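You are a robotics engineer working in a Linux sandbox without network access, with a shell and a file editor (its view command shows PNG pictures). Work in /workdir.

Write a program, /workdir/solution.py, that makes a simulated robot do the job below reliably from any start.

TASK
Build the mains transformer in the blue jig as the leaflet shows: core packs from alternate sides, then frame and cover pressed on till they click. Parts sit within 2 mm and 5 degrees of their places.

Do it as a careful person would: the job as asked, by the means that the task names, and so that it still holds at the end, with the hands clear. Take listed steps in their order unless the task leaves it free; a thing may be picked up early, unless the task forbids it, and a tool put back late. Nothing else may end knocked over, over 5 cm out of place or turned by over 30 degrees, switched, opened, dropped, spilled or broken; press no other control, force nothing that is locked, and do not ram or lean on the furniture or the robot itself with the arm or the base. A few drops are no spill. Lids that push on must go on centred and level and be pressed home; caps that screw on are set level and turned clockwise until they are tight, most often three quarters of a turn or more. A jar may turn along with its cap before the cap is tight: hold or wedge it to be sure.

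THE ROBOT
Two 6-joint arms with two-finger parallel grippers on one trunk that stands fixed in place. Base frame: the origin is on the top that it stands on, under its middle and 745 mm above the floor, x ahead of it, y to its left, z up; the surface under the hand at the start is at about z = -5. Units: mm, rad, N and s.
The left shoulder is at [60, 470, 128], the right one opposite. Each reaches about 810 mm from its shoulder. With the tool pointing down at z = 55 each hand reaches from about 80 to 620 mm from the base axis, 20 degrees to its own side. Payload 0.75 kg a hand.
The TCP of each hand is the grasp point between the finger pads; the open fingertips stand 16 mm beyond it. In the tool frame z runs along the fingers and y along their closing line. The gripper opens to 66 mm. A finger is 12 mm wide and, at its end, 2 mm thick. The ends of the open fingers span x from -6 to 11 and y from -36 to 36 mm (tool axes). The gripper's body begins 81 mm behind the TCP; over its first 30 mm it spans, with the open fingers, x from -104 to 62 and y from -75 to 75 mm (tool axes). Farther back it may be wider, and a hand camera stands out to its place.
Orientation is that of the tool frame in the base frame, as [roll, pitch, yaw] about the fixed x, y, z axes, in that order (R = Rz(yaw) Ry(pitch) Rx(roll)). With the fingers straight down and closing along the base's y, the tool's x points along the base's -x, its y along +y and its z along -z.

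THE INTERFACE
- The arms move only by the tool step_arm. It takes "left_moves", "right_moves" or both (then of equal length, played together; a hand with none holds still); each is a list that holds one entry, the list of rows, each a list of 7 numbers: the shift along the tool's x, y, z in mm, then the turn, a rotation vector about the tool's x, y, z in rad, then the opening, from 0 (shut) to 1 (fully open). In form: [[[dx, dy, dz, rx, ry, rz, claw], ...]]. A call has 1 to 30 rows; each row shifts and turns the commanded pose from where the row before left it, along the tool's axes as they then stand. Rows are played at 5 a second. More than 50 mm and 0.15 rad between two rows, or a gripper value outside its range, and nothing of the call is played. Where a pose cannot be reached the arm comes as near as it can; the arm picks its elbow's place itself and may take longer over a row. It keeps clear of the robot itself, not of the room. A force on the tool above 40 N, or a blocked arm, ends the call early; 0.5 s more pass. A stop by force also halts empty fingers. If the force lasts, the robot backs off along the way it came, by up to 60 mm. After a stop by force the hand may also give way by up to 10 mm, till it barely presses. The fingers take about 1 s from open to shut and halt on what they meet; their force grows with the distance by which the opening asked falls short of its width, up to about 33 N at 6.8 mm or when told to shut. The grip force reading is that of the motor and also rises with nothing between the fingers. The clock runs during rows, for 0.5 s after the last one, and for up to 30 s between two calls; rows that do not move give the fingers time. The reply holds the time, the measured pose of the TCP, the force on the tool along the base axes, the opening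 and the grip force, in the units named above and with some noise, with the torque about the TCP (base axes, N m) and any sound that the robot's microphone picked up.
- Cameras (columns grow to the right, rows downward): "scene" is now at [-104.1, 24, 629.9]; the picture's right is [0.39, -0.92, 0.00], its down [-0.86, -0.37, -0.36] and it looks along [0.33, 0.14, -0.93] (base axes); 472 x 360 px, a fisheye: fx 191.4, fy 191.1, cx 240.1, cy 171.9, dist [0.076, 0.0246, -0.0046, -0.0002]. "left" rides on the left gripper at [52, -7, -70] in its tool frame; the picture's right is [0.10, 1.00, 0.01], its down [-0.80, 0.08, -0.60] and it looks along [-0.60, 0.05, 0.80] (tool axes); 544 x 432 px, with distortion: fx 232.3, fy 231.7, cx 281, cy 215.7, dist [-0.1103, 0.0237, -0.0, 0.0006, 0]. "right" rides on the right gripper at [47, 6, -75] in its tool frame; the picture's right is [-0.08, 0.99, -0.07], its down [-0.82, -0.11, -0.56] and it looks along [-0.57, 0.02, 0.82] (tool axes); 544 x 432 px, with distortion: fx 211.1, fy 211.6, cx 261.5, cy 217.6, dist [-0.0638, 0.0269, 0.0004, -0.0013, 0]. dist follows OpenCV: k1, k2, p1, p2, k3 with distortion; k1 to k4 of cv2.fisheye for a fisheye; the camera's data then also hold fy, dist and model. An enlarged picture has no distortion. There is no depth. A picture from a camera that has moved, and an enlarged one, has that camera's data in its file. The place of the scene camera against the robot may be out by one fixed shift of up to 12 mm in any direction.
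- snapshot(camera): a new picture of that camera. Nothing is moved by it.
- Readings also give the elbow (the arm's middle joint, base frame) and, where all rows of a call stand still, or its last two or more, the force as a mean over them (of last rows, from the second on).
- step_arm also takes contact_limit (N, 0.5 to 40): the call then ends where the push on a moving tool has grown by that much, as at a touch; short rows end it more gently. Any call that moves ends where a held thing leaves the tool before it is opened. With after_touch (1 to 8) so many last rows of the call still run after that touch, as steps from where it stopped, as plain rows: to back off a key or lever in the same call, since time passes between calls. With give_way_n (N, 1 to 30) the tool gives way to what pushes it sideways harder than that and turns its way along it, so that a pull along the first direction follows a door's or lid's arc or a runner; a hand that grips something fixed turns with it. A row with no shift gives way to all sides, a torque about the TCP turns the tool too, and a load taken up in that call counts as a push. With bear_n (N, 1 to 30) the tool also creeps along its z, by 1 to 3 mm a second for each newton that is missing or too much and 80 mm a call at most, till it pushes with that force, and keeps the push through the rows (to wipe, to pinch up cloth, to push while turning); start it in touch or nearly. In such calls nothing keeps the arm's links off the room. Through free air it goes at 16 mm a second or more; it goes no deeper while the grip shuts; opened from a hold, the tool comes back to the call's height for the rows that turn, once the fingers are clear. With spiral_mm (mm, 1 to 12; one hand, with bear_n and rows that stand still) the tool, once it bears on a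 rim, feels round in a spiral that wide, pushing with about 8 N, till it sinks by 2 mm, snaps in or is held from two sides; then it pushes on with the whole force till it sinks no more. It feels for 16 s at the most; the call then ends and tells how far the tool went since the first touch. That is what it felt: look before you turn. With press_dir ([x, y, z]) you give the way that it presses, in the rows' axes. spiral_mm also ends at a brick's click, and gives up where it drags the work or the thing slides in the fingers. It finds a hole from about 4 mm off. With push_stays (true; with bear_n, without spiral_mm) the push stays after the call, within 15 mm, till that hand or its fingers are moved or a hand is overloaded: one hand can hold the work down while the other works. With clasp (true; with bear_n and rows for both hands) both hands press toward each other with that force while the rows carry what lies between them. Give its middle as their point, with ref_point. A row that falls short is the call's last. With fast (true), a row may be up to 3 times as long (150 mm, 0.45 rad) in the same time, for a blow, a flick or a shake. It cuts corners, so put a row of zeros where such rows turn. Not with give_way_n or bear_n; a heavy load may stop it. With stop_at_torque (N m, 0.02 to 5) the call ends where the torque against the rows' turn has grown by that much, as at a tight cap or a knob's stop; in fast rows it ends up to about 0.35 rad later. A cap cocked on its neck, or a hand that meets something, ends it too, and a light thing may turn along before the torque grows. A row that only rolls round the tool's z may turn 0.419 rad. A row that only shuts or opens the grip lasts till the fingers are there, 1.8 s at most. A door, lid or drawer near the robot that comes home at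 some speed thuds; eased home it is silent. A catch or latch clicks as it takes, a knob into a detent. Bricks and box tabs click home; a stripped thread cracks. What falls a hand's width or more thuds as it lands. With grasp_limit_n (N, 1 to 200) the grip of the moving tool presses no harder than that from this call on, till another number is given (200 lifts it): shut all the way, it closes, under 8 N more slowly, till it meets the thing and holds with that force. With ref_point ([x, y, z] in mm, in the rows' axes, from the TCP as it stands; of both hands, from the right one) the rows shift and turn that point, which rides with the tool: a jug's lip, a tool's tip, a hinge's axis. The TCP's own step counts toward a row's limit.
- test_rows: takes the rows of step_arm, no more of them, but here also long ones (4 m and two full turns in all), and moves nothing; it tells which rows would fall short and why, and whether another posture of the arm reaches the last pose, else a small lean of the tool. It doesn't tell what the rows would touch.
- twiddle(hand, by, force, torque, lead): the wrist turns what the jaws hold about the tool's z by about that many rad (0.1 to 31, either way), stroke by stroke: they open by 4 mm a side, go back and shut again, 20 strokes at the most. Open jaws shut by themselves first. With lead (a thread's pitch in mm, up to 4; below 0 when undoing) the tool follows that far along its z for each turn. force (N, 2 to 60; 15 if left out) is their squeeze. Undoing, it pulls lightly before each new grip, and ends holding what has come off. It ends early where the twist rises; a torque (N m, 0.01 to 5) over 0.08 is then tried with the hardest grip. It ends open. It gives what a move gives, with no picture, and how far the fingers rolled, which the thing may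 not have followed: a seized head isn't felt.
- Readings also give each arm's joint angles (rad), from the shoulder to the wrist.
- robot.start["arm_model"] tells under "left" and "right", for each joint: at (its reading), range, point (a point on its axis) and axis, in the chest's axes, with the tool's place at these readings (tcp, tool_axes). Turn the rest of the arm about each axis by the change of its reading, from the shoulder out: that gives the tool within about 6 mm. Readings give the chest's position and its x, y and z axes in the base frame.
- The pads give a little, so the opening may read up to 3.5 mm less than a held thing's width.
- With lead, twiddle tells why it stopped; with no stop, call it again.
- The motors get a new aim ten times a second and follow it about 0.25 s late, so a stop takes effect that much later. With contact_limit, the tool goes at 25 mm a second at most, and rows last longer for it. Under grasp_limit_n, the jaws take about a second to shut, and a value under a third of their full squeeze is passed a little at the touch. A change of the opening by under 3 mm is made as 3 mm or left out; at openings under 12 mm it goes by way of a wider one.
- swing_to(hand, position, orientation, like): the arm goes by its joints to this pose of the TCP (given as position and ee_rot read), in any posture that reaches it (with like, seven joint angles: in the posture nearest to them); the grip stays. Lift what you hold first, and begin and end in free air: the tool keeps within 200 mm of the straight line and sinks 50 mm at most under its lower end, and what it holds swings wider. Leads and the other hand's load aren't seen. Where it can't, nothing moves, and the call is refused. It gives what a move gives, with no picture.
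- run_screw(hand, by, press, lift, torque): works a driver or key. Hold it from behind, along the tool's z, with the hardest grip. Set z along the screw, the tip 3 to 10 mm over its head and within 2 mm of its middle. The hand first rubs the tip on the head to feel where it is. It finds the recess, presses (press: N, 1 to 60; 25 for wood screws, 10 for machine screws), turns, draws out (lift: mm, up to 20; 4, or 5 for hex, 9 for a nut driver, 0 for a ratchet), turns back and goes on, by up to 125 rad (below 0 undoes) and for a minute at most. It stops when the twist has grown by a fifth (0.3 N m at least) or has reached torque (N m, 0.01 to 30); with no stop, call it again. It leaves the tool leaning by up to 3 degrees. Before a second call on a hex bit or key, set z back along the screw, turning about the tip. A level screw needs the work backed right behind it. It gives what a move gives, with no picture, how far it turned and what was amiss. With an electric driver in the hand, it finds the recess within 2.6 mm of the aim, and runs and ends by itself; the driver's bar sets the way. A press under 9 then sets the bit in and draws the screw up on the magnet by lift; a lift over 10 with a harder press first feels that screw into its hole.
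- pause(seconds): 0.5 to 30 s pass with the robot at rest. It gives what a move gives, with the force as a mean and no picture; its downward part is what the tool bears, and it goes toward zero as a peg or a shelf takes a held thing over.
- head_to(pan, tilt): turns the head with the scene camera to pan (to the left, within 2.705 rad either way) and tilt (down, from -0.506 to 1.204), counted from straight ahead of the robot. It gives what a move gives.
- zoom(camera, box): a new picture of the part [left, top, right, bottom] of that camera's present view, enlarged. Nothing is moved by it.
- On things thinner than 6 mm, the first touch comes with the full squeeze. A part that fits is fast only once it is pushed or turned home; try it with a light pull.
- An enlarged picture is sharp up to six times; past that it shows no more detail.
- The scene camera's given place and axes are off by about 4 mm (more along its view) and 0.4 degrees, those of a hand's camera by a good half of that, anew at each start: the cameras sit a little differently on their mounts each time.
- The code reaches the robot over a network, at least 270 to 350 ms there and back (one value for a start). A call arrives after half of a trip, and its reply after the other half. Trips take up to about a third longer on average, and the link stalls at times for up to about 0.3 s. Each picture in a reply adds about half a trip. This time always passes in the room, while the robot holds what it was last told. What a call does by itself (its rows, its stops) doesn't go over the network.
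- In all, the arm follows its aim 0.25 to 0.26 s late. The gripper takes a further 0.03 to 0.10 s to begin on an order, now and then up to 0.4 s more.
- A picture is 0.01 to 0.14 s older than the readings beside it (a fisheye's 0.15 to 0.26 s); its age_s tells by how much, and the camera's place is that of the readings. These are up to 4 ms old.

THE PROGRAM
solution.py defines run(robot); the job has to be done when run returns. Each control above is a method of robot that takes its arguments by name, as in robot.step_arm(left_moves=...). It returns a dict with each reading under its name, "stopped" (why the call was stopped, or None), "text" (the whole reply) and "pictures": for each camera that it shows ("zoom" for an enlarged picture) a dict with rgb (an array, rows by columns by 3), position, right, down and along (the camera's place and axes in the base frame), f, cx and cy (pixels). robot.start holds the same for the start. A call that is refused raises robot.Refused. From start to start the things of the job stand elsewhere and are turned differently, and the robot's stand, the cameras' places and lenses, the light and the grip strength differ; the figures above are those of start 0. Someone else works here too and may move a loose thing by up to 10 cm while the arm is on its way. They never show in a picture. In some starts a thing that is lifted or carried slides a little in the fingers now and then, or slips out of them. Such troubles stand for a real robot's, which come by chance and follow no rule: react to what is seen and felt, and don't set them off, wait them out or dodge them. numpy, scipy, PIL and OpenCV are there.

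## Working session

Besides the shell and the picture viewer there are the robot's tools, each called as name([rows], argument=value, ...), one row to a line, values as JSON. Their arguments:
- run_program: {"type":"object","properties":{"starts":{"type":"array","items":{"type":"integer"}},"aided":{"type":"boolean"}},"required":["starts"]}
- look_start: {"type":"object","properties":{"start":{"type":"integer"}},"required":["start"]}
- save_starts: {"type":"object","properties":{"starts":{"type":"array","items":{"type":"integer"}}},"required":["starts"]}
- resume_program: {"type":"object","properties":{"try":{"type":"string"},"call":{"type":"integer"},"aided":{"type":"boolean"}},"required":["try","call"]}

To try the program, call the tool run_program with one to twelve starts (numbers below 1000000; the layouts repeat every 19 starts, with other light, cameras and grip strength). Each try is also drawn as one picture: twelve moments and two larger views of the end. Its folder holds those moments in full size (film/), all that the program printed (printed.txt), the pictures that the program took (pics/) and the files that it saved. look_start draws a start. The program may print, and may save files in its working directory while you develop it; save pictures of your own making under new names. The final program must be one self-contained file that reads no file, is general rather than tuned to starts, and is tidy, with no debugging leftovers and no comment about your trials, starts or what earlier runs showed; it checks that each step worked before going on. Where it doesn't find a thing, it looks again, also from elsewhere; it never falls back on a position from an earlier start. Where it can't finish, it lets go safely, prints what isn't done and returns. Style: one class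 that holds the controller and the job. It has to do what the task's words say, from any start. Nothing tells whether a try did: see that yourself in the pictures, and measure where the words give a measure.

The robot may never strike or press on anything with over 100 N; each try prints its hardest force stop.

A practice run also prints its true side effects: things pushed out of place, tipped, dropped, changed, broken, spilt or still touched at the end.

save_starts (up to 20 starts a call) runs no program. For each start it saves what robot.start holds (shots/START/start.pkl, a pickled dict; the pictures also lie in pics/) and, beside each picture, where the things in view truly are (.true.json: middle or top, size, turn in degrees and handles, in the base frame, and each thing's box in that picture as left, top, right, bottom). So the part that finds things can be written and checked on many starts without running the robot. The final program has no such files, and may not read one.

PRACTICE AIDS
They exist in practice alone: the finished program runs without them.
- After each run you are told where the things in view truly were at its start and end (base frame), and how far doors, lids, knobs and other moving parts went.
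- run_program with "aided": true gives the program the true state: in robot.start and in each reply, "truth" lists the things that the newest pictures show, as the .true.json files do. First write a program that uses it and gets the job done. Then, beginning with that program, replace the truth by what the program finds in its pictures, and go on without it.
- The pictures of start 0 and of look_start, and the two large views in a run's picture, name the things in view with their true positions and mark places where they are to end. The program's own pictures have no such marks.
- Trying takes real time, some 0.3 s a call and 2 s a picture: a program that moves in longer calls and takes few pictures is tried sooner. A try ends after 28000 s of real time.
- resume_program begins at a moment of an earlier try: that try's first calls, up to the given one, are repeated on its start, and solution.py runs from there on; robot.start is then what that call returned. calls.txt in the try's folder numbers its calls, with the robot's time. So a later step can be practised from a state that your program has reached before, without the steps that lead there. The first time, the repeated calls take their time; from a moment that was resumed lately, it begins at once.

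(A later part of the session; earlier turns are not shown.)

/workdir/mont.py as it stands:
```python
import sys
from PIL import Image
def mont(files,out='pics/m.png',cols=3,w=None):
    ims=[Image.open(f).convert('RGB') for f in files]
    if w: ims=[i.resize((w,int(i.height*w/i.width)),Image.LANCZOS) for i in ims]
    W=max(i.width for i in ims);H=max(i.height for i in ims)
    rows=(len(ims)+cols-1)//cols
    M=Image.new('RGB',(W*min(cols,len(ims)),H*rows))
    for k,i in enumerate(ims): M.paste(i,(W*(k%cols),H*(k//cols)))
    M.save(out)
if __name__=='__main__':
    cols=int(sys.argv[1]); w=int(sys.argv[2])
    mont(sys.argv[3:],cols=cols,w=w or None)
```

View /workdir/pics/m.png

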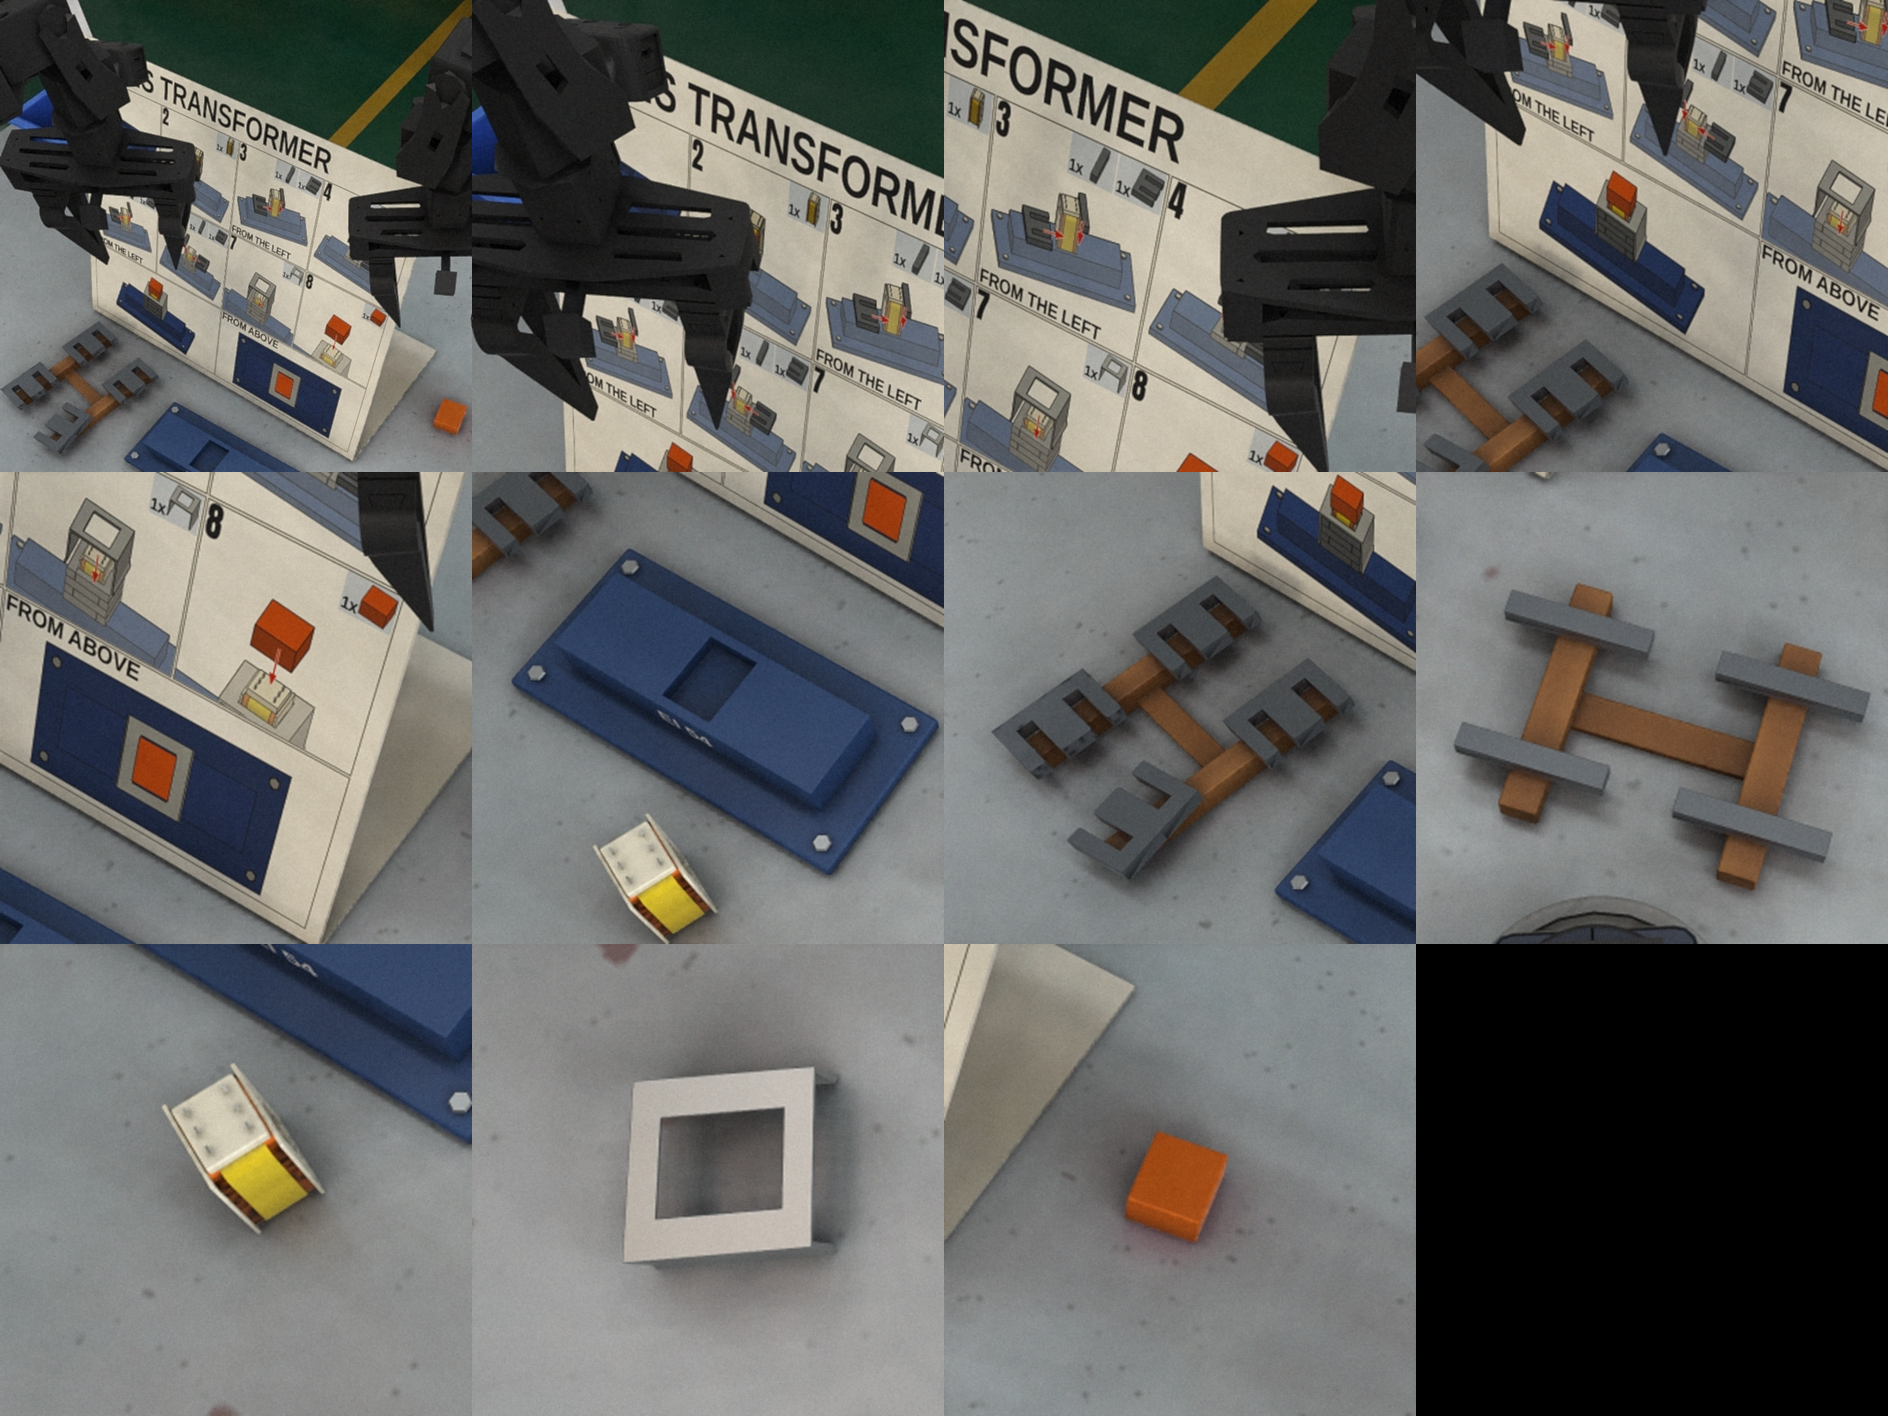

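View /workdir/runs/003_start6/film.png

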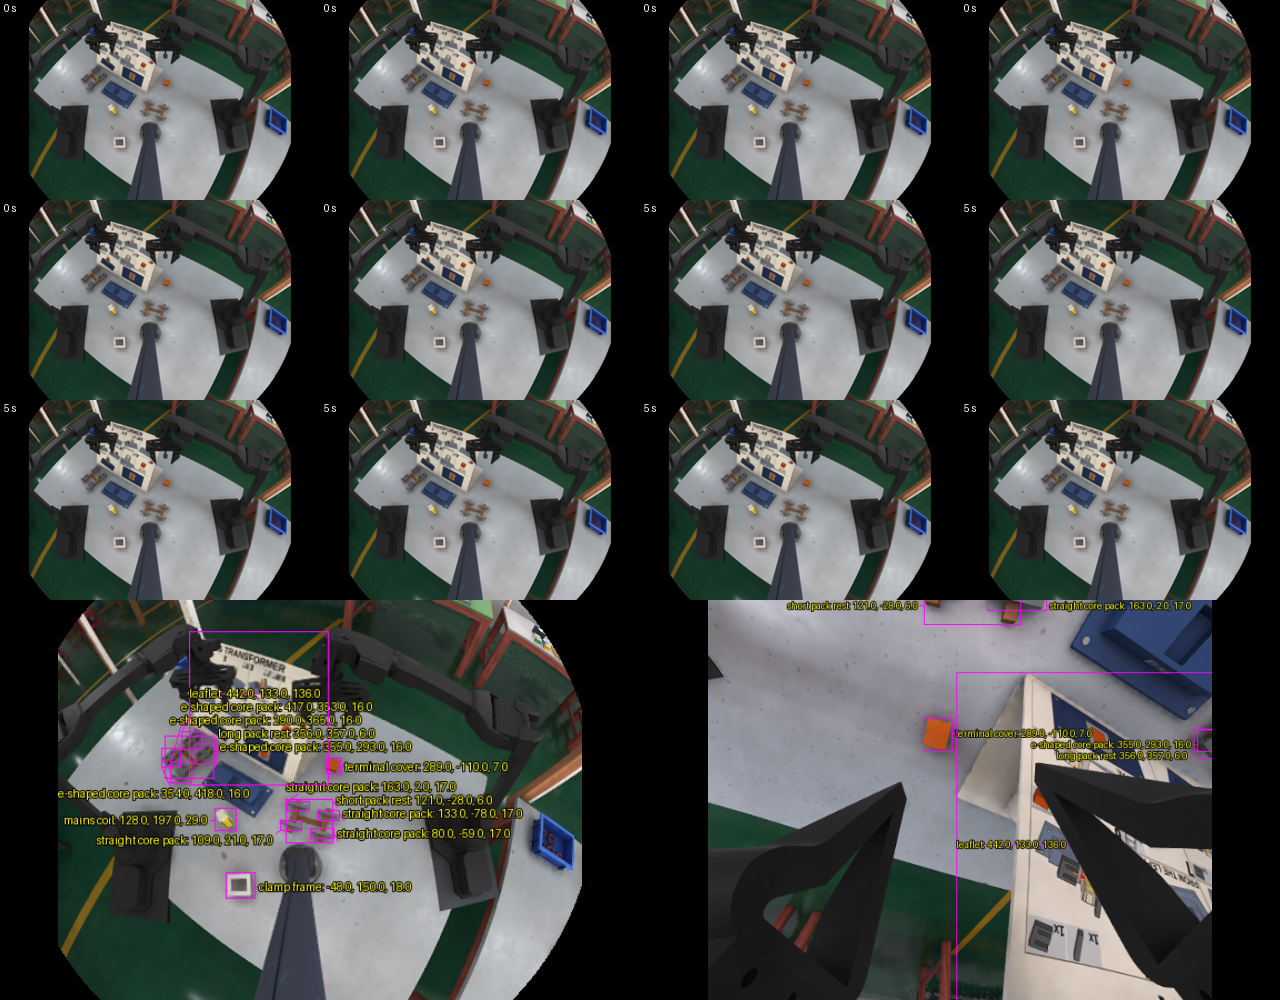

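```bash
cd /workdir && python3 - <<'E'
import json,pickle,numpy as np
for s in range(19):
    T={}
    for c in ('scene','left','right'):
        for t in json.load(open(f'shots/{s}/pics/000_{c}.true.json'))['things']:
            T[(t['name'],tuple(t['centre']))]=t
    d=pickle.load(open(f'shots/{s}/start.pkl','rb'))
    print(s,'L',d['left_position'],'R',d['right_position'],'head',d['head pan, tilt'],'chest',d['chest position'], d['arm_model']['left']['point'][1],d['arm_model']['right']['point'][1])
    ab={'mains coil':'coil','e-shaped core pack':'E','straight core pack':'I','clamp frame':'fr','terminal cover':'cov'}
    print('   ',' '.join(f"{ab.get(t['name'],t['name'])}({t['centre'][0]:.0f},{t['centre'][1]:.0f},{t['centre'][2]:.0f};{t['yaw']:.0f}{'' if t['tilt']==0 else ' T%s'%t['tilt']})" for k,t in sorted(T.items())))
    if s<4: print('   ',{t['name']:t['size'] for t in T.values()})
E
```

```text
0 L [301.5, 428.4, 317.8] R [286.2, 4.2, 210.3] head [0.405, 1.201] chest [-0.1, 0.1, 128.0] [60.0, 470.0, 0.0] [60.0, -470.0, 0.0]
    fr(124,-189,13;32) E(-143,-128,13;28) E(-100,-210,13;28) E(-75,-79,13;-104) E(-21,-169,13;28) coil(338,232,23;157) short pack rest(253,115,2;33) I(200,116,13;123) I(241,66,13;152) I(282,155,13;-83) I(306,115,13;123) cov(243,409,3;55)
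    {'mains coil': [26.0, 35.0, 56.0], 'e-shaped core pack': [36.0, 54.0, 8.0], 'straight core pack': [9.0, 54.0, 8.0], 'clamp frame': [52.0, 54.0, 35.0], 'terminal cover': [29.0, 33.0, 15.0], 'short pack rest': [104.0, 98.0, 14.0]}
1 L [394.7, 471.6, 202.3] R [394.2, -468.2, 201.9] head [0.559, 1.201] chest [-0.1, -0.0, 127.8] [60.0, 470.0, 0.0] [60.0, -470.0, 0.0]
    fr(176,298,19;99) E(11,215,18;-50) E(20,302,18;3) E(92,222,18;-141) E(96,307,18;-179) long pack rest(55,261,7;-179) coil(265,99,29;98) short pack rest(118,-189,6;-35) I(64,-188,17;55) I(88,-146,17;-80) I(138,-239,17;55) I(162,-199,17;-51) cov(231,-1,8;-41)
    {'mains coil': [28.0, 37.0, 59.0], 'e-shaped core pack': [38.0, 57.0, 8.0], 'straight core pack': [10.0, 57.0, 8.0], 'clamp frame': [56.0, 57.0, 38.0], 'terminal cover': [31.0, 35.0, 16.0], 'short pack rest': [105.0, 99.0, 13.0], 'long pack rest': [102.0, 145.0, 14.0]}
2 L [406.5, 437.3, 237.6] R [394.9, -470.8, 231.3] head [0.098, 1.201] chest [0.1, 0.1, 128.0] [60.0, 470.0, 0.0] [60.0, -470.0, 0.0]
    fr(122,307,17;51) E(-113,-211,16;64) E(-84,-139,16;-32) E(-17,-263,16;58) E(5,-174,16;64) coil(21,337,27;-144) short pack rest(346,134,6;54) I(305,117,16;-93) I(344,81,16;144) I(348,188,16;144) I(405,151,16;55) cov(303,21,7;55)
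    {'mains coil': [26.0, 34.0, 55.0], 'e-shaped core pack': [36.0, 53.0, 8.0], 'straight core pack': [9.0, 53.0, 8.0], 'clamp frame': [52.0, 53.0, 35.0], 'terminal cover': [29.0, 33.0, 15.0], 'short pack rest': [104.0, 99.0, 13.0]}
3 L [286.5, 19.9, 208.7] R [378.1, -260.4, 211.6] head [0.382, 1.201] chest [-0.0, 0.1, 127.9] [60.0, 470.0, 0.0] [60.0, -470.0, 0.0]
    fr(321,301,12;-83) E(382,202,11;52) E(438,271,11;141) E(453,161,11;79) E(504,217,11;141) long pack rest(444,208,0;141) coil(218,234,22;140) short pack rest(88,-226,0;-49) I(38,-212,10;41) I(81,-175,10;41) I(93,-284,10;-149) I(137,-239,10;41) cov(493,319,1;55)
    {'mains coil': [27.0, 36.0, 58.0], 'e-shaped core pack': [38.0, 56.0, 8.0], 'straight core pack': [9.0, 56.0, 8.0], 'clamp frame': [55.0, 56.0, 37.0], 'terminal cover': [30.0, 35.0, 16.0], 'long pack rest': [100.0, 142.0, 13.0], 'short pack rest': [100.0, 94.0, 13.0]}
4 L [384.9, 413.9, 297.4] R [287.5, 3.7, 212.7] head [0.07, 1.201] chest [-0.2, -0.0, 128.0] [60.0, 470.0, 0.0] [60.0, -470.0, 0.0]
    fr(269,228,15;12) E(-97,-266,15;93) E(-53,-335,15;124) E(-48,-223,15;-110) E(2,-293,15;13) coil(260,96,24;-100) short pack rest(78,136,5;55) I(30,117,15;145) I(77,84,15;145) I(79,187,15;145) I(126,154,15;145) cov(186,-88,5;80)
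5 L [295.9, 385.5, 272.8] R [285.6, 12.8, 206.1] head [-0.051, 0.901] chest [-0.1, 0.3, 128.0] [60.0, 470.0, 0.0] [60.0, -470.0, 0.0]
    fr(221,-79,9;-140) E(43,-235,9;22) E(72,-297,9;-71) E(126,-202,9;22) E(151,-282,9;109) long pack rest(100,-262,-2;22) coil(448,331,19;3) short pack rest(223,220,-2;85) I(192,181,9;82) I(199,265,9;175) I(246,254,9;-105) I(248,176,9;175) cov(116,130,-1;-104)
6 L [360.8, 210.0, 217.5] R [276.5, -77.1, 217.0] head [-0.047, 1.145] chest [-0.0, 0.1, 128.0] [60.0, 470.0, 0.0] [60.0, -470.0, 0.0]
    fr(-48,150,18;2) E(290,365,16;57) E(354,418,16;-136) E(355,293,16;-136) E(417,353,16;-136) leaflet(442,133,136;-126) long pack rest(356,357,6;-136) coil(128,197,29;-57) short pack rest(121,-28,6;-110) I(80,-59,17;-20) I(109,21,17;-20) I(133,-78,17;-20) I(163,2,17;-20) cov(289,-110,7;-115)
7 L [298.5, 294.0, 338.0] R [286.9, 8.5, 205.3] head [-0.819, 1.201] chest [0.0, 0.0, 127.9] [60.0, 470.0, 0.0] [60.0, -470.0, 0.0]
    fr(73,144,8;-169) E(-147,-231,8;-8) E(-107,-153,8;72) E(-48,-262,8;72) E(-31,-180,8;-7) coil(121,87,18;62) short pack rest(309,116,-2;34) I(257,116,8;124) I(286,81,8;-145) I(329,164,8;124) I(360,128,8;66) cov(216,252,-2;-64)
8 L [342.2, 82.0, 208.0] R [370.4, -190.5, 209.2] head [-0.546, 1.14] chest [-0.0, 0.1, 128.3] [60.0, 470.0, 0.0] [60.0, -470.0, 0.0]
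    fr(59,-284,10;61) E(-241,-187,10;28) E(-198,-282,10;167) E(-178,-130,10;123) E(-123,-226,10;28) coil(242,180,20;170) short pack rest(245,-44,-1;64) I(202,-69,10;154) I(238,7,10;154) I(252,-94,10;154) I(303,-22,10;-41) cov(138,-131,0;141)
9 L [394.1, 469.4, 201.5] R [343.4, -434.2, 325.6] head [-0.279, 1.201] chest [0.1, -0.1, 128.0] [60.0, 470.0, 0.0] [60.0, -470.0, 0.0]
    fr(285,-134,18;4) E(-71,209,17;-43) E(7,141,17;45) E(14,268,17;-71) E(70,205,17;45) coil(217,-64,29;39) I(8,-285,17;-64) I(43,-343,17;-64) I(84,-248,17;-64) I(108,-298,17;-64) cov(128,149,7;-37)
10 L [370.8, 280.2, 257.6] R [345.7, -55.9, 207.2] head [0.237, 1.201] chest [0.0, -0.0, 128.0] [60.0, 470.0, 0.0] [60.0, -470.0, 0.0]
    fr(364,-50,10;118) E(-143,-187,9;82) E(-108,-110,9;-85) E(-87,-244,9;46) E(-29,-184,9;46) coil(177,154,21;106) short pack rest(253,40,-2;49) I(211,18,9;65) I(247,-12,9;139) I(260,93,9;139) I(315,55,9;-120) cov(258,195,-1;140)
11 L [323.2, 446.9, 303.1] R [394.2, -469.5, 201.5] head [-0.375, 1.201] chest [0.0, -0.1, 128.0] [60.0, 470.0, 0.0] [60.0, -470.0, 0.0]
    fr(308,-66,13;-176) E(-50,-325,13;78) E(-32,-238,13;78) E(42,-344,13;78) E(60,-256,13;78) coil(282,81,23;26) I(7,219,13;145) I(57,291,13;145) I(60,175,13;20) I(105,257,13;145) cov(172,97,3;-129)
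12 L [294.8, 347.5, 323.4] R [286.3, 10.4, 215.1] head [-0.23, 0.855] chest [-0.1, -0.1, 128.0] [60.0, 470.0, 0.0] [60.0, -470.0, 0.0]
    fr(227,18,14;-10) E(68,-198,13;-122) E(69,-275,13;-18) E(132,-299,13;-128) E(155,-213,13;75) long pack rest(98,-245,2;75) coil(333,210,25;-122) short pack rest(127,216,2;91) I(88,169,13;-32) I(98,258,13;-179) I(155,259,13;-179) I(156,174,13;-179) cov(225,442,3;-164)
13 L [410.4, 327.8, 208.3] R [349.0, -32.6, 205.7] head [-0.173, 1.201] chest [-0.1, 0.0, 127.9] [60.0, 470.0, 0.0] [60.0, -470.0, 0.0]
    fr(347,42,8;-61) E(-102,-287,8;-143) E(-70,-210,8;-90) E(-44,-331,8;53) E(9,-262,8;-158) coil(152,-140,19;-115) short pack rest(167,74,-3;43) I(114,66,8;133) I(154,22,8;133) I(179,126,8;133) I(220,82,8;133) cov(251,230,-2;-46)
14 L [363.8, 205.0, 216.1] R [338.3, -95.8, 247.1] head [0.08, 1.201] chest [-0.0, 0.1, 128.0] [60.0, 470.0, 0.0] [60.0, -470.0, 0.0]
    fr(187,108,16;-43) E(-238,-178,16;46) E(-167,-257,16;44) E(-166,-129,16;44) E(-103,-196,16;-136) coil(103,-195,27;-75) short pack rest(267,54,5;58) I(221,33,15;148) I(268,4,15;148) I(270,98,15;154) I(329,68,15;27) cov(289,200,6;70)
15 L [393.7, 468.9, 201.2] R [264.0, -325.6, 338.7] head [0.054, 0.827] chest [0.2, -0.1, 128.0] [60.0, 470.0, 0.0] [60.0, -470.0, 0.0]
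    fr(209,-55,14;111) E(104,320,14;-160) E(133,238,14;-160) E(183,349,14;-160) E(212,266,14;-160) long pack rest(160,294,3;-160) coil(227,75,25;95) short pack rest(125,-214,3;-14) I(80,-243,14;-138) I(90,-176,14;76) I(159,-251,14;76) I(173,-197,14;76) cov(105,153,4;-104)
16 L [319.4, 271.0, 269.7] R [349.8, -21.2, 204.1] head [-0.881, 1.201] chest [-0.1, -0.0, 128.0] [60.0, 470.0, 0.0] [60.0, -470.0, 0.0]
    fr(199,109,7;147) E(-189,-256,8;61) E(-160,-182,8;-120) E(-131,-292,8;-117) E(-57,-228,8;134) coil(172,-187,17;173) short pack rest(327,171,-3;54) I(277,153,8;144) I(325,118,8;144) I(330,225,8;144) I(377,190,8;144) cov(113,49,-2;116)
17 L [351.8, 225.9, 213.8] R [335.6, -102.0, 213.0] head [-0.553, 1.201] chest [0.0, 0.1, 127.8] [60.0, 470.0, 0.0] [60.0, -470.0, 0.0]
    fr(342,118,14;-94) E(-109,-294,14;71) E(-80,-211,14;71) E(-7,-332,14;-68) E(17,-244,14;-153) coil(380,-76,25;86) short pack rest(164,122,3;45) I(112,112,14;135) I(154,70,14;135) I(175,174,14;135) I(217,132,14;135) cov(92,-10,4;135)
18 L [336.6, 248.5, 268.0] R [349.0, -42.8, 212.7] head [-0.335, 1.201] chest [-0.1, -0.0, 128.2] [60.0, 470.0, 0.0] [60.0, -470.0, 0.0]
    fr(97,115,14;-161) E(-158,-260,14;59) E(-102,-195,14;-130) E(-78,-308,14;59) E(-32,-232,14;59) coil(19,-202,24;129) short pack rest(268,55,4;37) I(224,32,15;-62) I(251,6,15;127) I(282,118,15;45) I(320,57,15;127) cov(75,303,4;118)
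```

```bash
cd /workdir && cat > solution.py <<'E'
import numpy as np, time, os
from scipy.spatial.transform import Rotation as Rot
def pose(r,h):
    return np.array(r[h+'_position']),Rot.from_euler('xyz',r[h+'_ee_rot']).as_matrix()
def run(robot):
    print(os.getcwd(), os.listdir('.'))
    print(robot.start.keys()); print(robot.start['truth'] if 'truth' in robot.start else None)
    r=robot.start
    mv={}
    for h,d in (('left',[-50,300,50]),('right',[0,-250,50])):
        p,R=pose(r,h)
        v=R.T@np.array(d)/10
        mv[h+'_moves']=[[list(v)+[0,0,0,1]]*10]
    t=time.time()
    r=robot.step_arm(**mv)
    print(time.time()-t, r['text'], r['pictures'].keys(), r.keys())
    for i in range(3):
        t=time.time()
        r=robot.step_arm(left_moves=[[[0,0,0,0,0,0,1]]])
        print(time.time()-t, r['time'],r['left_position'],r['left_ee_rot'])
    for b in ([115,30,245,170],[120,35,185,100],[165,45,230,110],[115,70,180,135],[165,85,230,150]):
        t=time.time()
        r=robot.zoom(camera='scene',box=b)
        print(time.time()-t, r.keys())
E
```

```text
(no output)
```

run_program(starts=[6], aided=true)

```text
start 6: the program ran to its end; ended at 8 s after 9 calls; force stops 0; side effects: none; picture: runs/004_start6/film.png
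truly, at the start (base frame, mm): mains coil middle [128.0, 197.0, 29.0], turned -57.0 degrees; e-shaped core pack middle [354.0, 418.0, 16.0], turned -136.0 degrees; straight core pack middle [109.0, 21.0, 17.0], turned -20.0 degrees; e-shaped core pack middle [290.0, 365.0, 16.0], turned 57.0 degrees; straight core pack middle [80.0, -59.0, 17.0], turned -20.0 degrees; e-shaped core pack middle [417.0, 353.0, 16.0], turned -136.0 degrees; straight core pack middle [163.0, 2.0, 17.0], turned -20.0 degrees; e-shaped core pack middle [355.0, 293.0, 16.0], turned -136.0 degrees; straight core pack middle [133.0, -78.0, 17.0], turned -20.0 degrees; clamp frame middle [-48.0, 150.0, 18.0], turned 2.0 degrees; terminal cover middle [289.0, -110.0, 7.0], turned -115.0 degrees; leaflet middle [442.0, 133.0, 136.0], turned -126.0 degrees; long pack rest middle [356.0, 357.0, 6.0], turned -136.0 degrees; short pack rest middle [121.0, -28.0, 6.0], turned -110.0 degrees
truly, at the end (base frame, mm): mains coil middle [128.0, 197.0, 29.0], turned -57.0 degrees; e-shaped core pack middle [354.0, 418.0, 16.0], turned -136.0 degrees; straight core pack middle [109.0, 21.0, 17.0], turned -20.0 degrees; e-shaped core pack middle [290.0, 365.0, 16.0], turned 57.0 degrees; straight core pack middle [80.0, -59.0, 17.0], turned -20.0 degrees; e-shaped core pack middle [417.0, 353.0, 16.0], turned -136.0 degrees; straight core pack middle [163.0, 2.0, 17.0], turned -20.0 degrees; e-shaped core pack middle [355.0, 293.0, 16.0], turned -136.0 degrees; straight core pack middle [133.0, -78.0, 17.0], turned -20.0 degrees; clamp frame middle [-48.0, 150.0, 18.0], turned 2.0 degrees; terminal cover middle [289.0, -110.0, 7.0], turned -115.0 degrees; long pack rest middle [356.0, 357.0, 6.0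], turned -136.0 degrees; short pack rest middle [121.0, -28.0, 6.0], turned -110.0 degrees; leaflet middle [442.0, 133.0, 136.0], turned -126.0 degrees
'tilt': 0, 'foot_top_z': [-1.0, 274.0]}, {'name': 'long pack rest', 'centre': [356.0, 357.0, 6.0], 'size': [102.0, 145.0, 13.0], 'yaw': -136.0, 'tilt': 0, 'foot_top_z': [-1.0, 12.0]}, {'name': 'short pack rest', 'centre': [121.0, -28.0, 6.0], 'size': [100.0, 95.0, 14.0], 'yaw': -110.0, 'tilt': 0, 'foot_top_z': [-1.0, 13.0]}]
1.2193639278411865 time: 2.7
left_position: [310.5, 507.5, 263.0]
left_ee_rot: [-3.136, -0.026, 3.14]
left_force: [1.4, 0.5, -1.8]
left_wrist_torque: [0.06, -0.09, 0.1]
left_opening: 66.0
left_grip_force: 0.1
left_joint angles: [-0.15, -0.326, 0.0, 1.791, 0.002, 1.703, -0.152]
left_elbow: [21.0, 463.9, 430.9]
right_position: [276.5, -325.1, 266.5]
right_ee_rot: [-3.135, -0.01, -3.134]
right_force: [3.9, 3.0, 3.3]
right_wrist_torque: [0.06, -0.07, -0.09]
right_opening: 66.0
right_grip_force: 0.0
right_joint angles: [0.588, -0.311, 0.0, 1.766, 0.0, 1.698, 0.581]
right_elbow: [31.0, -488.9, 432.0]
left joints allow a turn about the tool's z of: [2.793, -3.142]
right joints allow a turn about the tool's z of: [2.443, -3.491]
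chest position: [-0.0, 0.1, 128.0]
chest axes: [[1.0, 0.0, 0.0], [0.0, 1.0, 0.0], [0.0, 0.0, 1.0]]
head pan, tilt: [-0.047, 1.145] dict_keys([]) dict_keys(['stopped', 'text', 'time', 'left_position', 'left_ee_rot', 'left_force', 'left_wrist_torque', 'left_opening', 'left_grip_force', 'left_joint angles', 'left_elbow', 'right_position', 'right_ee_rot', 'right_force', 'right_wrist_torque', 'right_opening', 'right_grip_force', 'right_joint angles', 'right_elbow', "left joints allow a turn about the tool's z of", "right joints allow a turn about the tool's z of", 'chest position', 'chest axes', 'head pan, tilt', 'truth', 'pictures'])
0.4433248043060303 3.8 [310.2, 507.9, 263.3] [-3.138, -0.026, 3.14]
0.4311087131500244 4.8 [310.2, 507.9, 263.3] [-3.138, -0.026, 3.14]
0.42080116271972656 5.9 [310.2, 507.9, 263.3] [-3.138, -0.026, 3.14]
0.8335826396942139 dict_keys(['stopped', 'text', '2.65 times; it has an f, cx and cy of its own', 'truth', 'pictures'])
0.617114782333374 dict_keys(['stopped', 'text', '4.97 times; it has an f, cx and cy of its own', 'truth', 'pictures'])
0.5454435348510742 dict_keys(['stopped', 'text', '5.71 times; it has an f, cx and cy of its own', 'truth', 'pictures'])
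0.5171763896942139 dict_keys(['stopped', 'text', '5.75 times; it has an f, cx and cy of its own', 'truth', 'pictures'])
0.4952094554901123 dict_keys(['stopped', 'text', '6.53 times; it has an f, cx and cy of its own', 'truth', 'pictures'])
```

```bash
cd /workdir && head -c 600 runs/004_start6/printed.txt; echo; cat runs/004_start6/calls.txt | cut -c1-200; python3 mont.py 3 630 runs/004_start6/pics/*zoom*.png
```

```text
/workdir/runs/004_start6 ['.link', 'solution.py', 'printed.txt', 'pics']
dict_keys(['stopped', 'text', 'time', 'left_position', 'left_ee_rot', 'left_force', 'left_wrist_torque', 'left_opening', 'left_grip_force', 'left_joint angles', 'left_elbow', 'right_position', 'right_ee_rot', 'right_force', 'right_wrist_torque', 'right_opening', 'right_grip_force', 'right_joint angles', 'right_elbow', 'chest position', 'chest axes', 'head pan, tilt', 'truth', 'pictures', 'arm_model'])
[{'name': 'mains coil', 'centre': [128.0, 197.0, 29.0], 'size': [28.0, 37.0, 60.0], 'yaw': -57.0, 'tilt': 0, 'foot_top_z':
1 2.7 s step_arm
2 3.8 s step_arm
3 4.8 s step_arm
4 5.9 s step_arm
5 6.2 s zoom
6 6.7 s zoom
7 7.2 s zoom
8 7.7 s zoom
9 8.1 s zoom
```

View /workdir/pics/m.png

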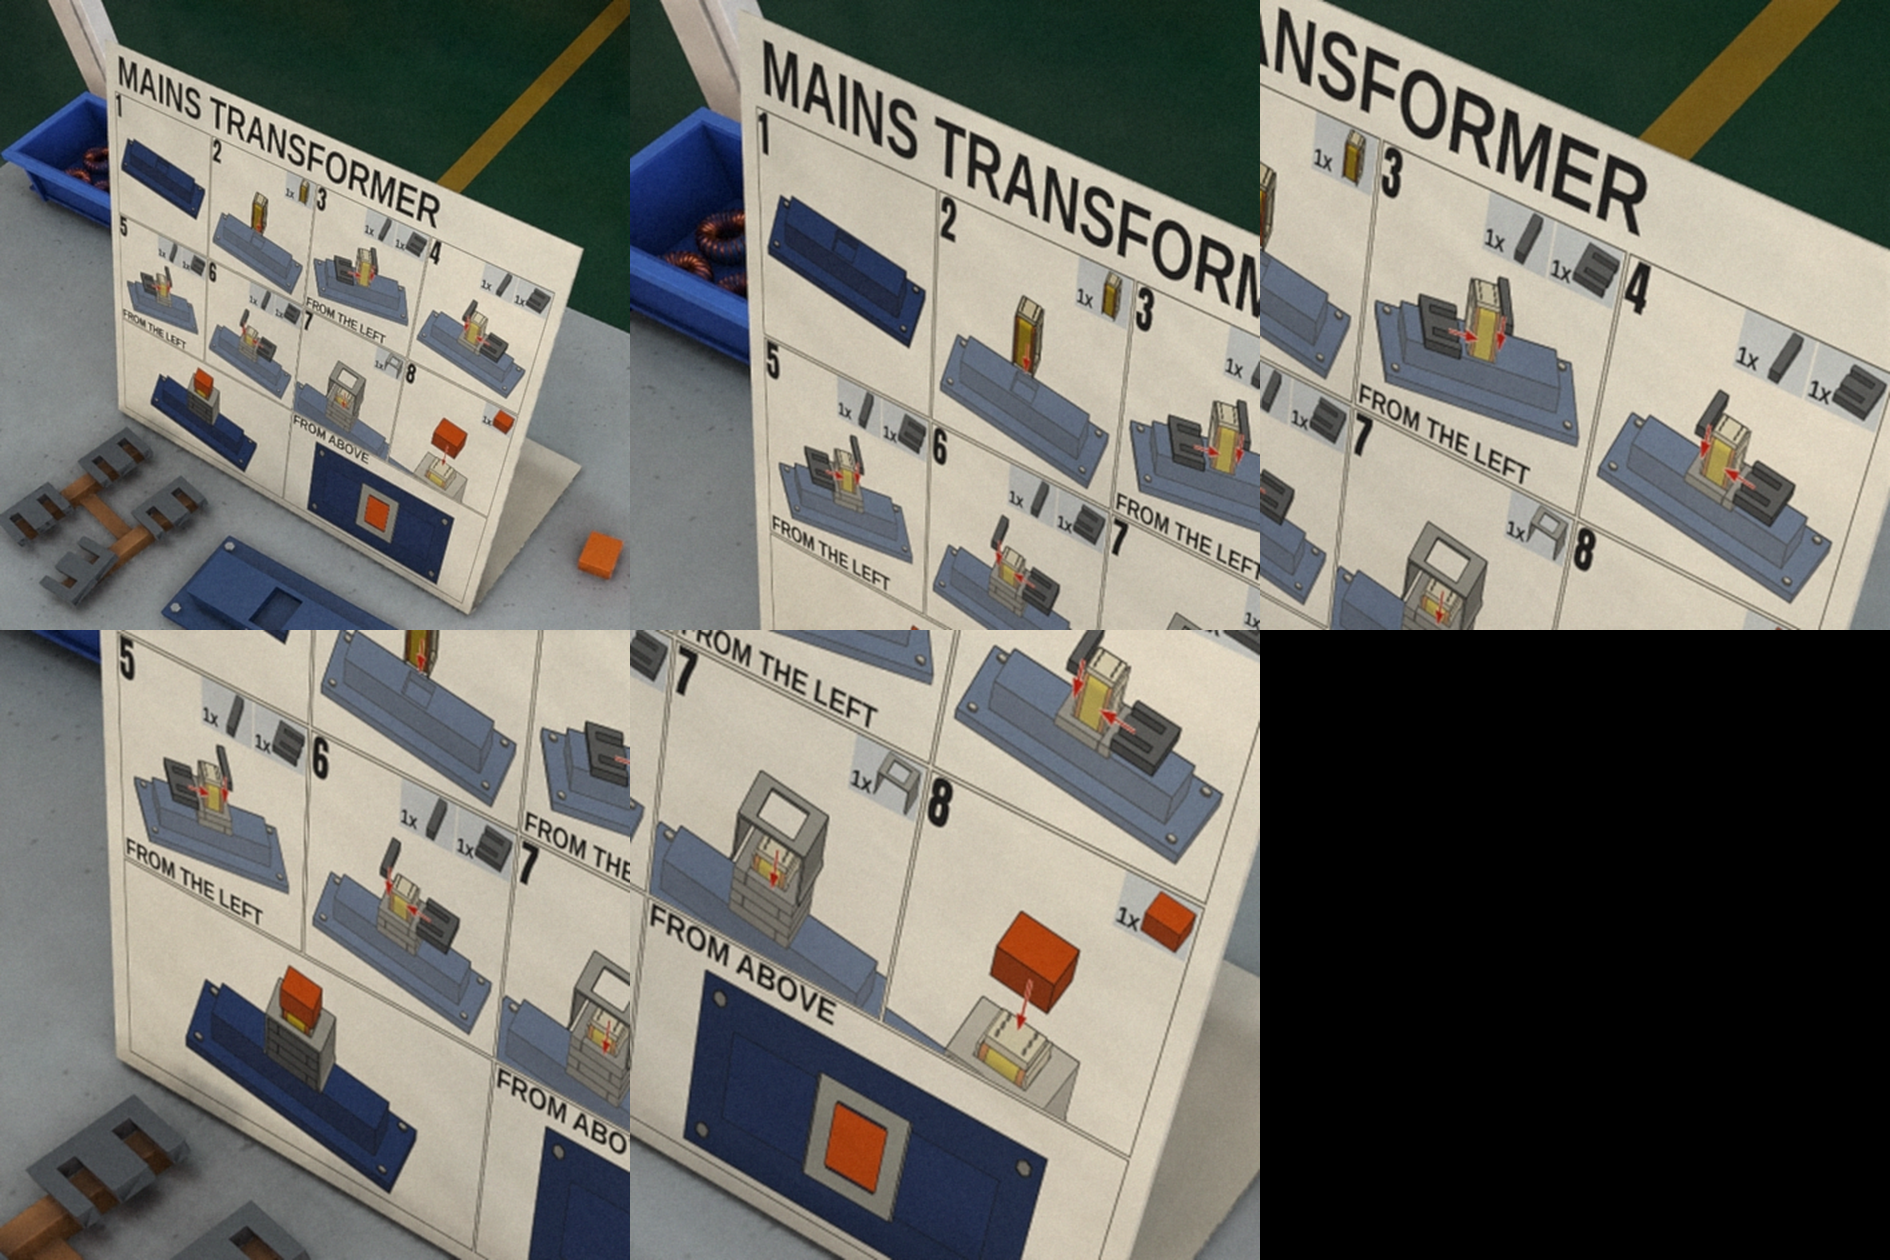

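```bash
mkdir -p /workdir/dev && cd /workdir/dev && cat > base.py <<'E'
import numpy as np, cv2, pickle, json
from scipy.spatial.transform import Rotation as Rot
def T_(R=None,p=None):
    T=np.eye(4)
    if R is not None: T[:3,:3]=R
    if p is not None: T[:3,3]=p
    return T
def inv(T): return T_(T[:3,:3].T,-T[:3,:3].T@T[:3,3])
def rv(v): return Rot.from_rotvec(v).as_matrix()
def Rz(a): return rv([0,0,a])
def Ry(a): return rv([0,a,0])
def Rx(a): return rv([a,0,0])
def log(R): return Rot.from_matrix(R[:3,:3]).as_rotvec()
def ap(T,P): return np.asarray(P,float)@T[:3,:3].T+T[:3,3]
DOWN=np.diag([-1.,1,-1])
def camT(pic):
    R=np.array([pic['right'],pic['down'],pic['along']],float).T
    u,_,v=np.linalg.svd(R)
    return T_(u@v,pic['position'])
def proj_cam(pic,P):
    P=np.asarray(P,float); x,y,z=P[...,0],P[...,1],P[...,2]
    m=pic.get('model'); fy=pic.get('fy',pic['f'])
    if m=='fisheye':
        k=pic['dist']; r=np.hypot(x,y)+1e-9; t=np.arctan2(r,z); t2=t*t
        d=t*(1+t2*(k[0]+t2*(k[1]+t2*(k[2]+t2*k[3]))))/r
        a,b=x*d,y*d
    else:
        z=np.maximum(z,1e-3); a,b=x/z,y/z
        if m is not None:
            k=pic['dist']; r2=a*a+b*b; s=1+r2*(k[0]+r2*(k[1]+r2*k[4]))
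            a,b=a*s+2*k[2]*a*b+k[3]*(r2+2*a*a),b*s+k[2]*(r2+2*b*b)+2*k[3]*a*b
    return np.stack([pic['f']*a+pic['cx'],fy*b+pic['cy']],-1)
def proj(pic,P): return proj_cam(pic,ap(inv(camT(pic)),P))
def rays_cam(pic,uv):
    uv=np.asarray(uv,float).reshape(-1,1,2); m=pic.get('model')
    K=np.array([[pic['f'],0,pic['cx']],[0,pic.get('fy',pic['f']),pic['cy']],[0,0,1]])
    if m=='fisheye': n=cv2.fisheye.undistortPoints(uv,K,np.array(pic['dist']))
    else: n=cv2.undistortPoints(uv,K,np.array(pic['dist']) if m else None)
    n=n.reshape(-1,2); return np.c_[n,np.ones(len(n))]
def onplane(pic,uv,z):
    T=camT(pic); d=rays_cam(pic,uv)@T[:3,:3].T
    return T[:3,3]+d*((z-T[2,3])/d[:,2])[:,None]
def ortho(pic,z,x0,x1,y0,y1,res):
    xs=np.arange(x1,x0,-res); ys=np.arange(y1,y0,-res)
    X,Y=np.meshgrid(xs,ys,indexing='ij')
    uv=proj(pic,np.stack([X,Y,np.full_like(X,z)],-1)).astype(np.float32)
    return cv2.remap(pic['rgb'],uv[...,0],uv[...,1],cv2.INTER_LINEAR)
def loadpic(path):
    path=path.replace('.png','').replace('.json','')
    d=json.load(open(path+'.json')); d['rgb']=cv2.imread(path+'.png')[...,::-1].copy(); return d
def pose(r,h): return T_(Rot.from_euler('xyz',r[h+'_ee_rot']).as_matrix(),r[h+'_position'])
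def save(img,name='/workdir/pics/m.png'): cv2.imwrite(name,np.ascontiguousarray(img[...,::-1]) if img.ndim==3 else img)
def tile(ims,cols):
    H=max(i.shape[0] for i in ims);W=max(i.shape[1] for i in ims)
    M=np.zeros((H*((len(ims)+cols-1)//cols),W*min(cols,len(ims)),3),np.uint8)
    for k,i in enumerate(ims):
        if i.ndim==2: i=np.dstack([i]*3)
        M[H*(k//cols):H*(k//cols)+i.shape[0],W*(k%cols):W*(k%cols)+i.shape[1]]=i
    return M
E
python3 - <<'E'
from base import *
ims=[]
for s in range(19):
    d=pickle.load(open(f'../shots/{s}/start.pkl','rb'))
    o=ortho(d['pictures']['scene'],0,-400,600,-600,600,3.2).copy()
    f=lambda x,y:(int((600-y)/3.2),int((600-x)/3.2))
    for y in(470,-470): cv2.circle(o,f(60,y),int(590/3.2),(255,0,0),1); cv2.circle(o,f(60,y),2,(255,0,0),1)
    cv2.circle(o,f(0,0),2,(255,255,0),1)
    cv2.putText(o,str(s),(5,20),0,.7,(255,255,0),2)
    ims.append(o)
save(tile(ims,5))
E
```

```text
(no output)
```

View /workdir/pics/m.png

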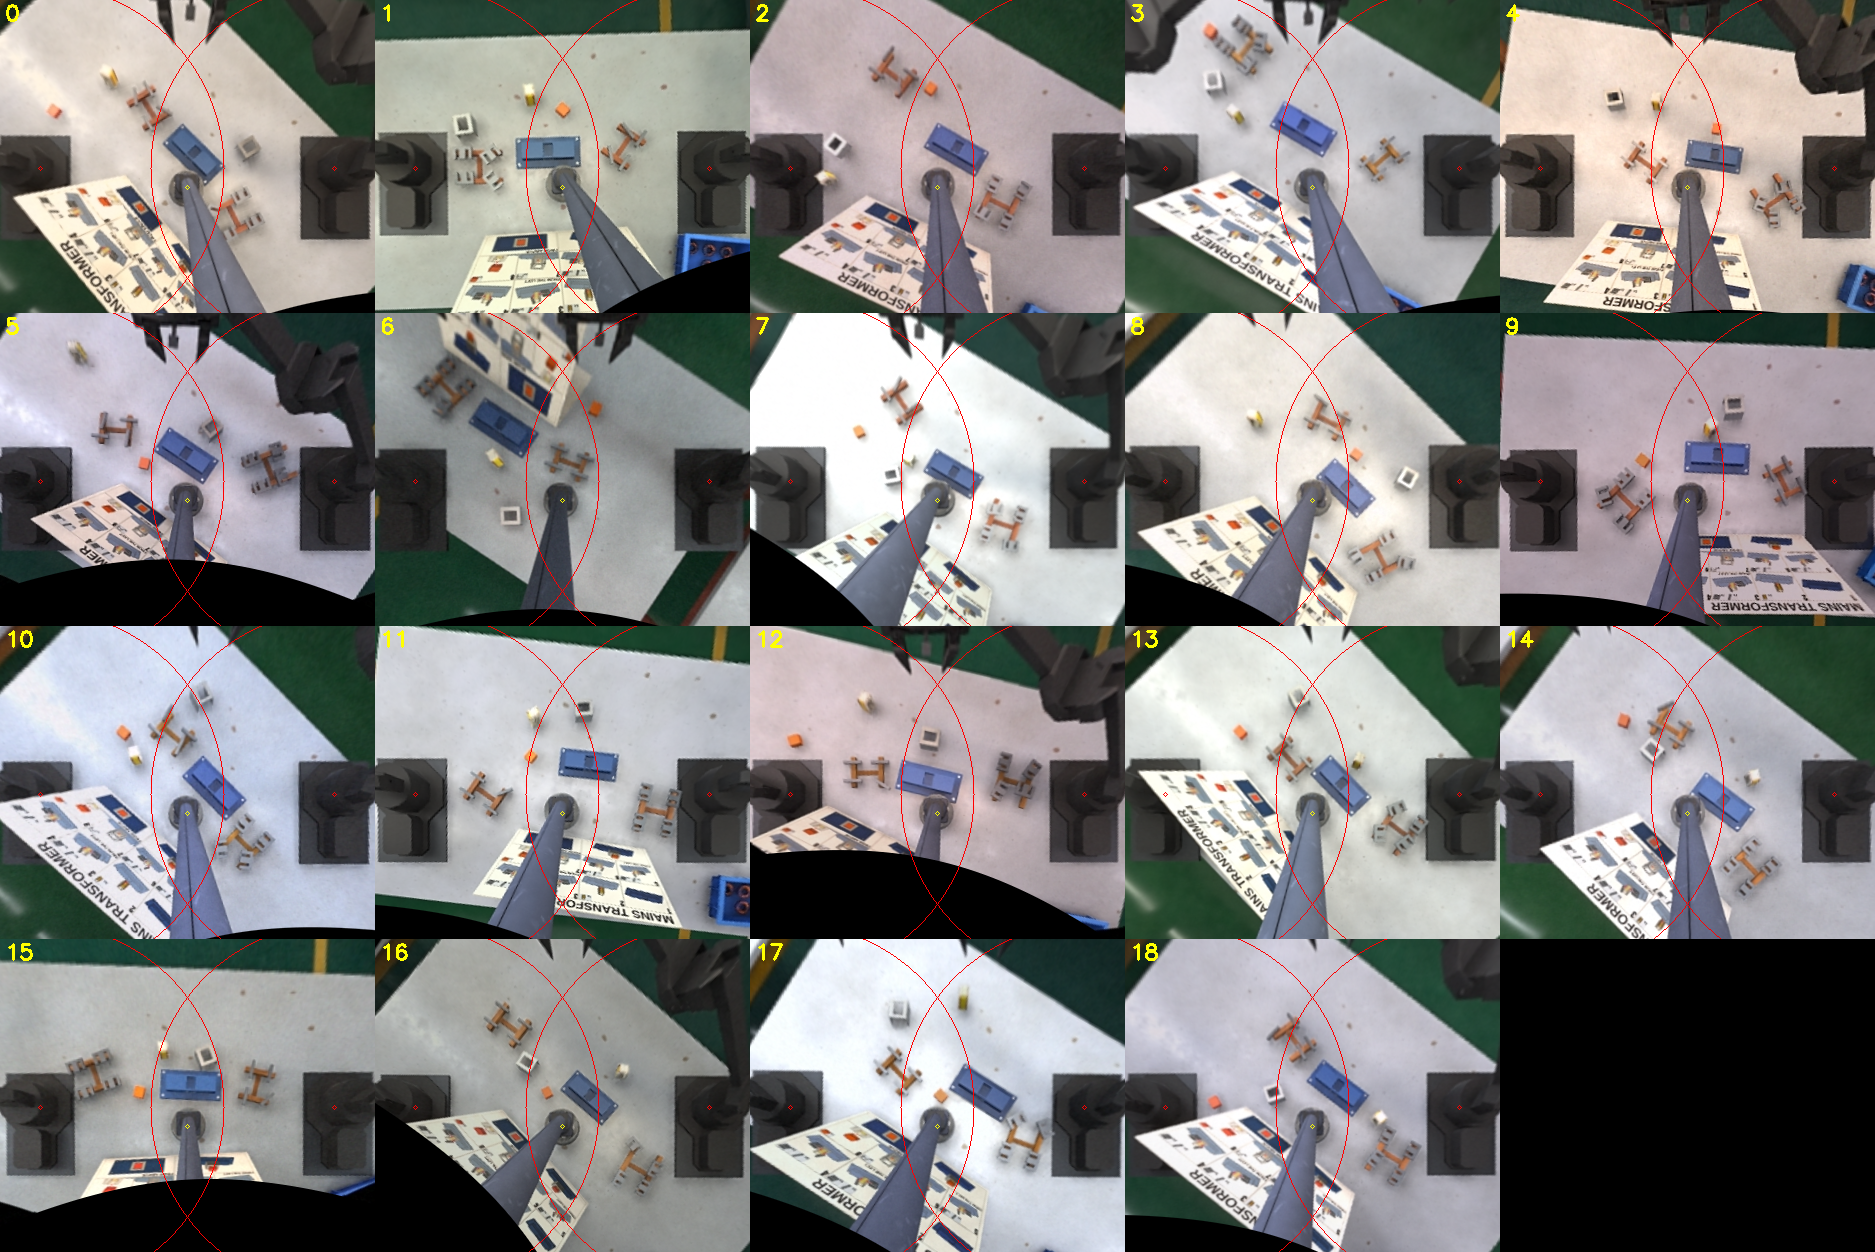

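save_starts(starts=[19,20,21,22,23,24,25,26,27,28,29,30,31,32,33,34,35,36,37,38])

```text
shots/19: start.pkl, pics/000_scene.true.json, pics/000_right.true.json, pics/000_left.true.json
shots/20: start.pkl, pics/000_scene.true.json, pics/000_right.true.json, pics/000_left.true.json
shots/21: start.pkl, pics/000_scene.true.json, pics/000_right.true.json, pics/000_left.true.json
shots/22: start.pkl, pics/000_scene.true.json, pics/000_right.true.json, pics/000_left.true.json
shots/23: start.pkl, pics/000_scene.true.json, pics/000_right.true.json, pics/000_left.true.json
shots/24: start.pkl, pics/000_scene.true.json, pics/000_right.true.json, pics/000_left.true.json
shots/25: start.pkl, pics/000_scene.true.json, pics/000_right.true.json, pics/000_left.true.json
shots/26: start.pkl, pics/000_scene.true.json, pics/000_right.true.json, pics/000_left.true.json
shots/27: start.pkl, pics/000_scene.true.json, pics/000_right.true.json, pics/000_left.true.json
shots/28: start.pkl, pics/000_scene.true.json, pics/000_right.true.json, pics/000_left.true.json
shots/29: start.pkl, pics/000_scene.true.json, pics/000_right.true.json, pics/000_left.true.json
shots/30: start.pkl, pics/000_scene.true.json, pics/000_right.true.json, pics/000_left.true.json
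shots/31: start.pkl, pics/000_scene.true.json, pics/000_right.true.json, pics/000_left.true.json
shots/32: start.pkl, pics/000_scene.true.json, pics/000_right.true.json, pics/000_left.true.json
shots/33: start.pkl, pics/000_scene.true.json, pics/000_right.true.json, pics/000_left.true.json
shots/34: start.pkl, pics/000_scene.true.json, pics/000_right.true.json, pics/000_left.true.json
shots/35: start.pkl, pics/000_scene.true.json, pics/000_right.true.json, pics/000_left.true.json
shots/36: start.pkl, pics/000_scene.true.json, pics/000_right.true.json, pics/000_left.true.json
shots/37: start.pkl, pics/000_scene.true.json, pics/000_right.true.json, pics/000_left.true.json
shots/38: start.pkl, pics/000_scene.true.json, pics/000_right.true.json, pics/000_left.true.json
```

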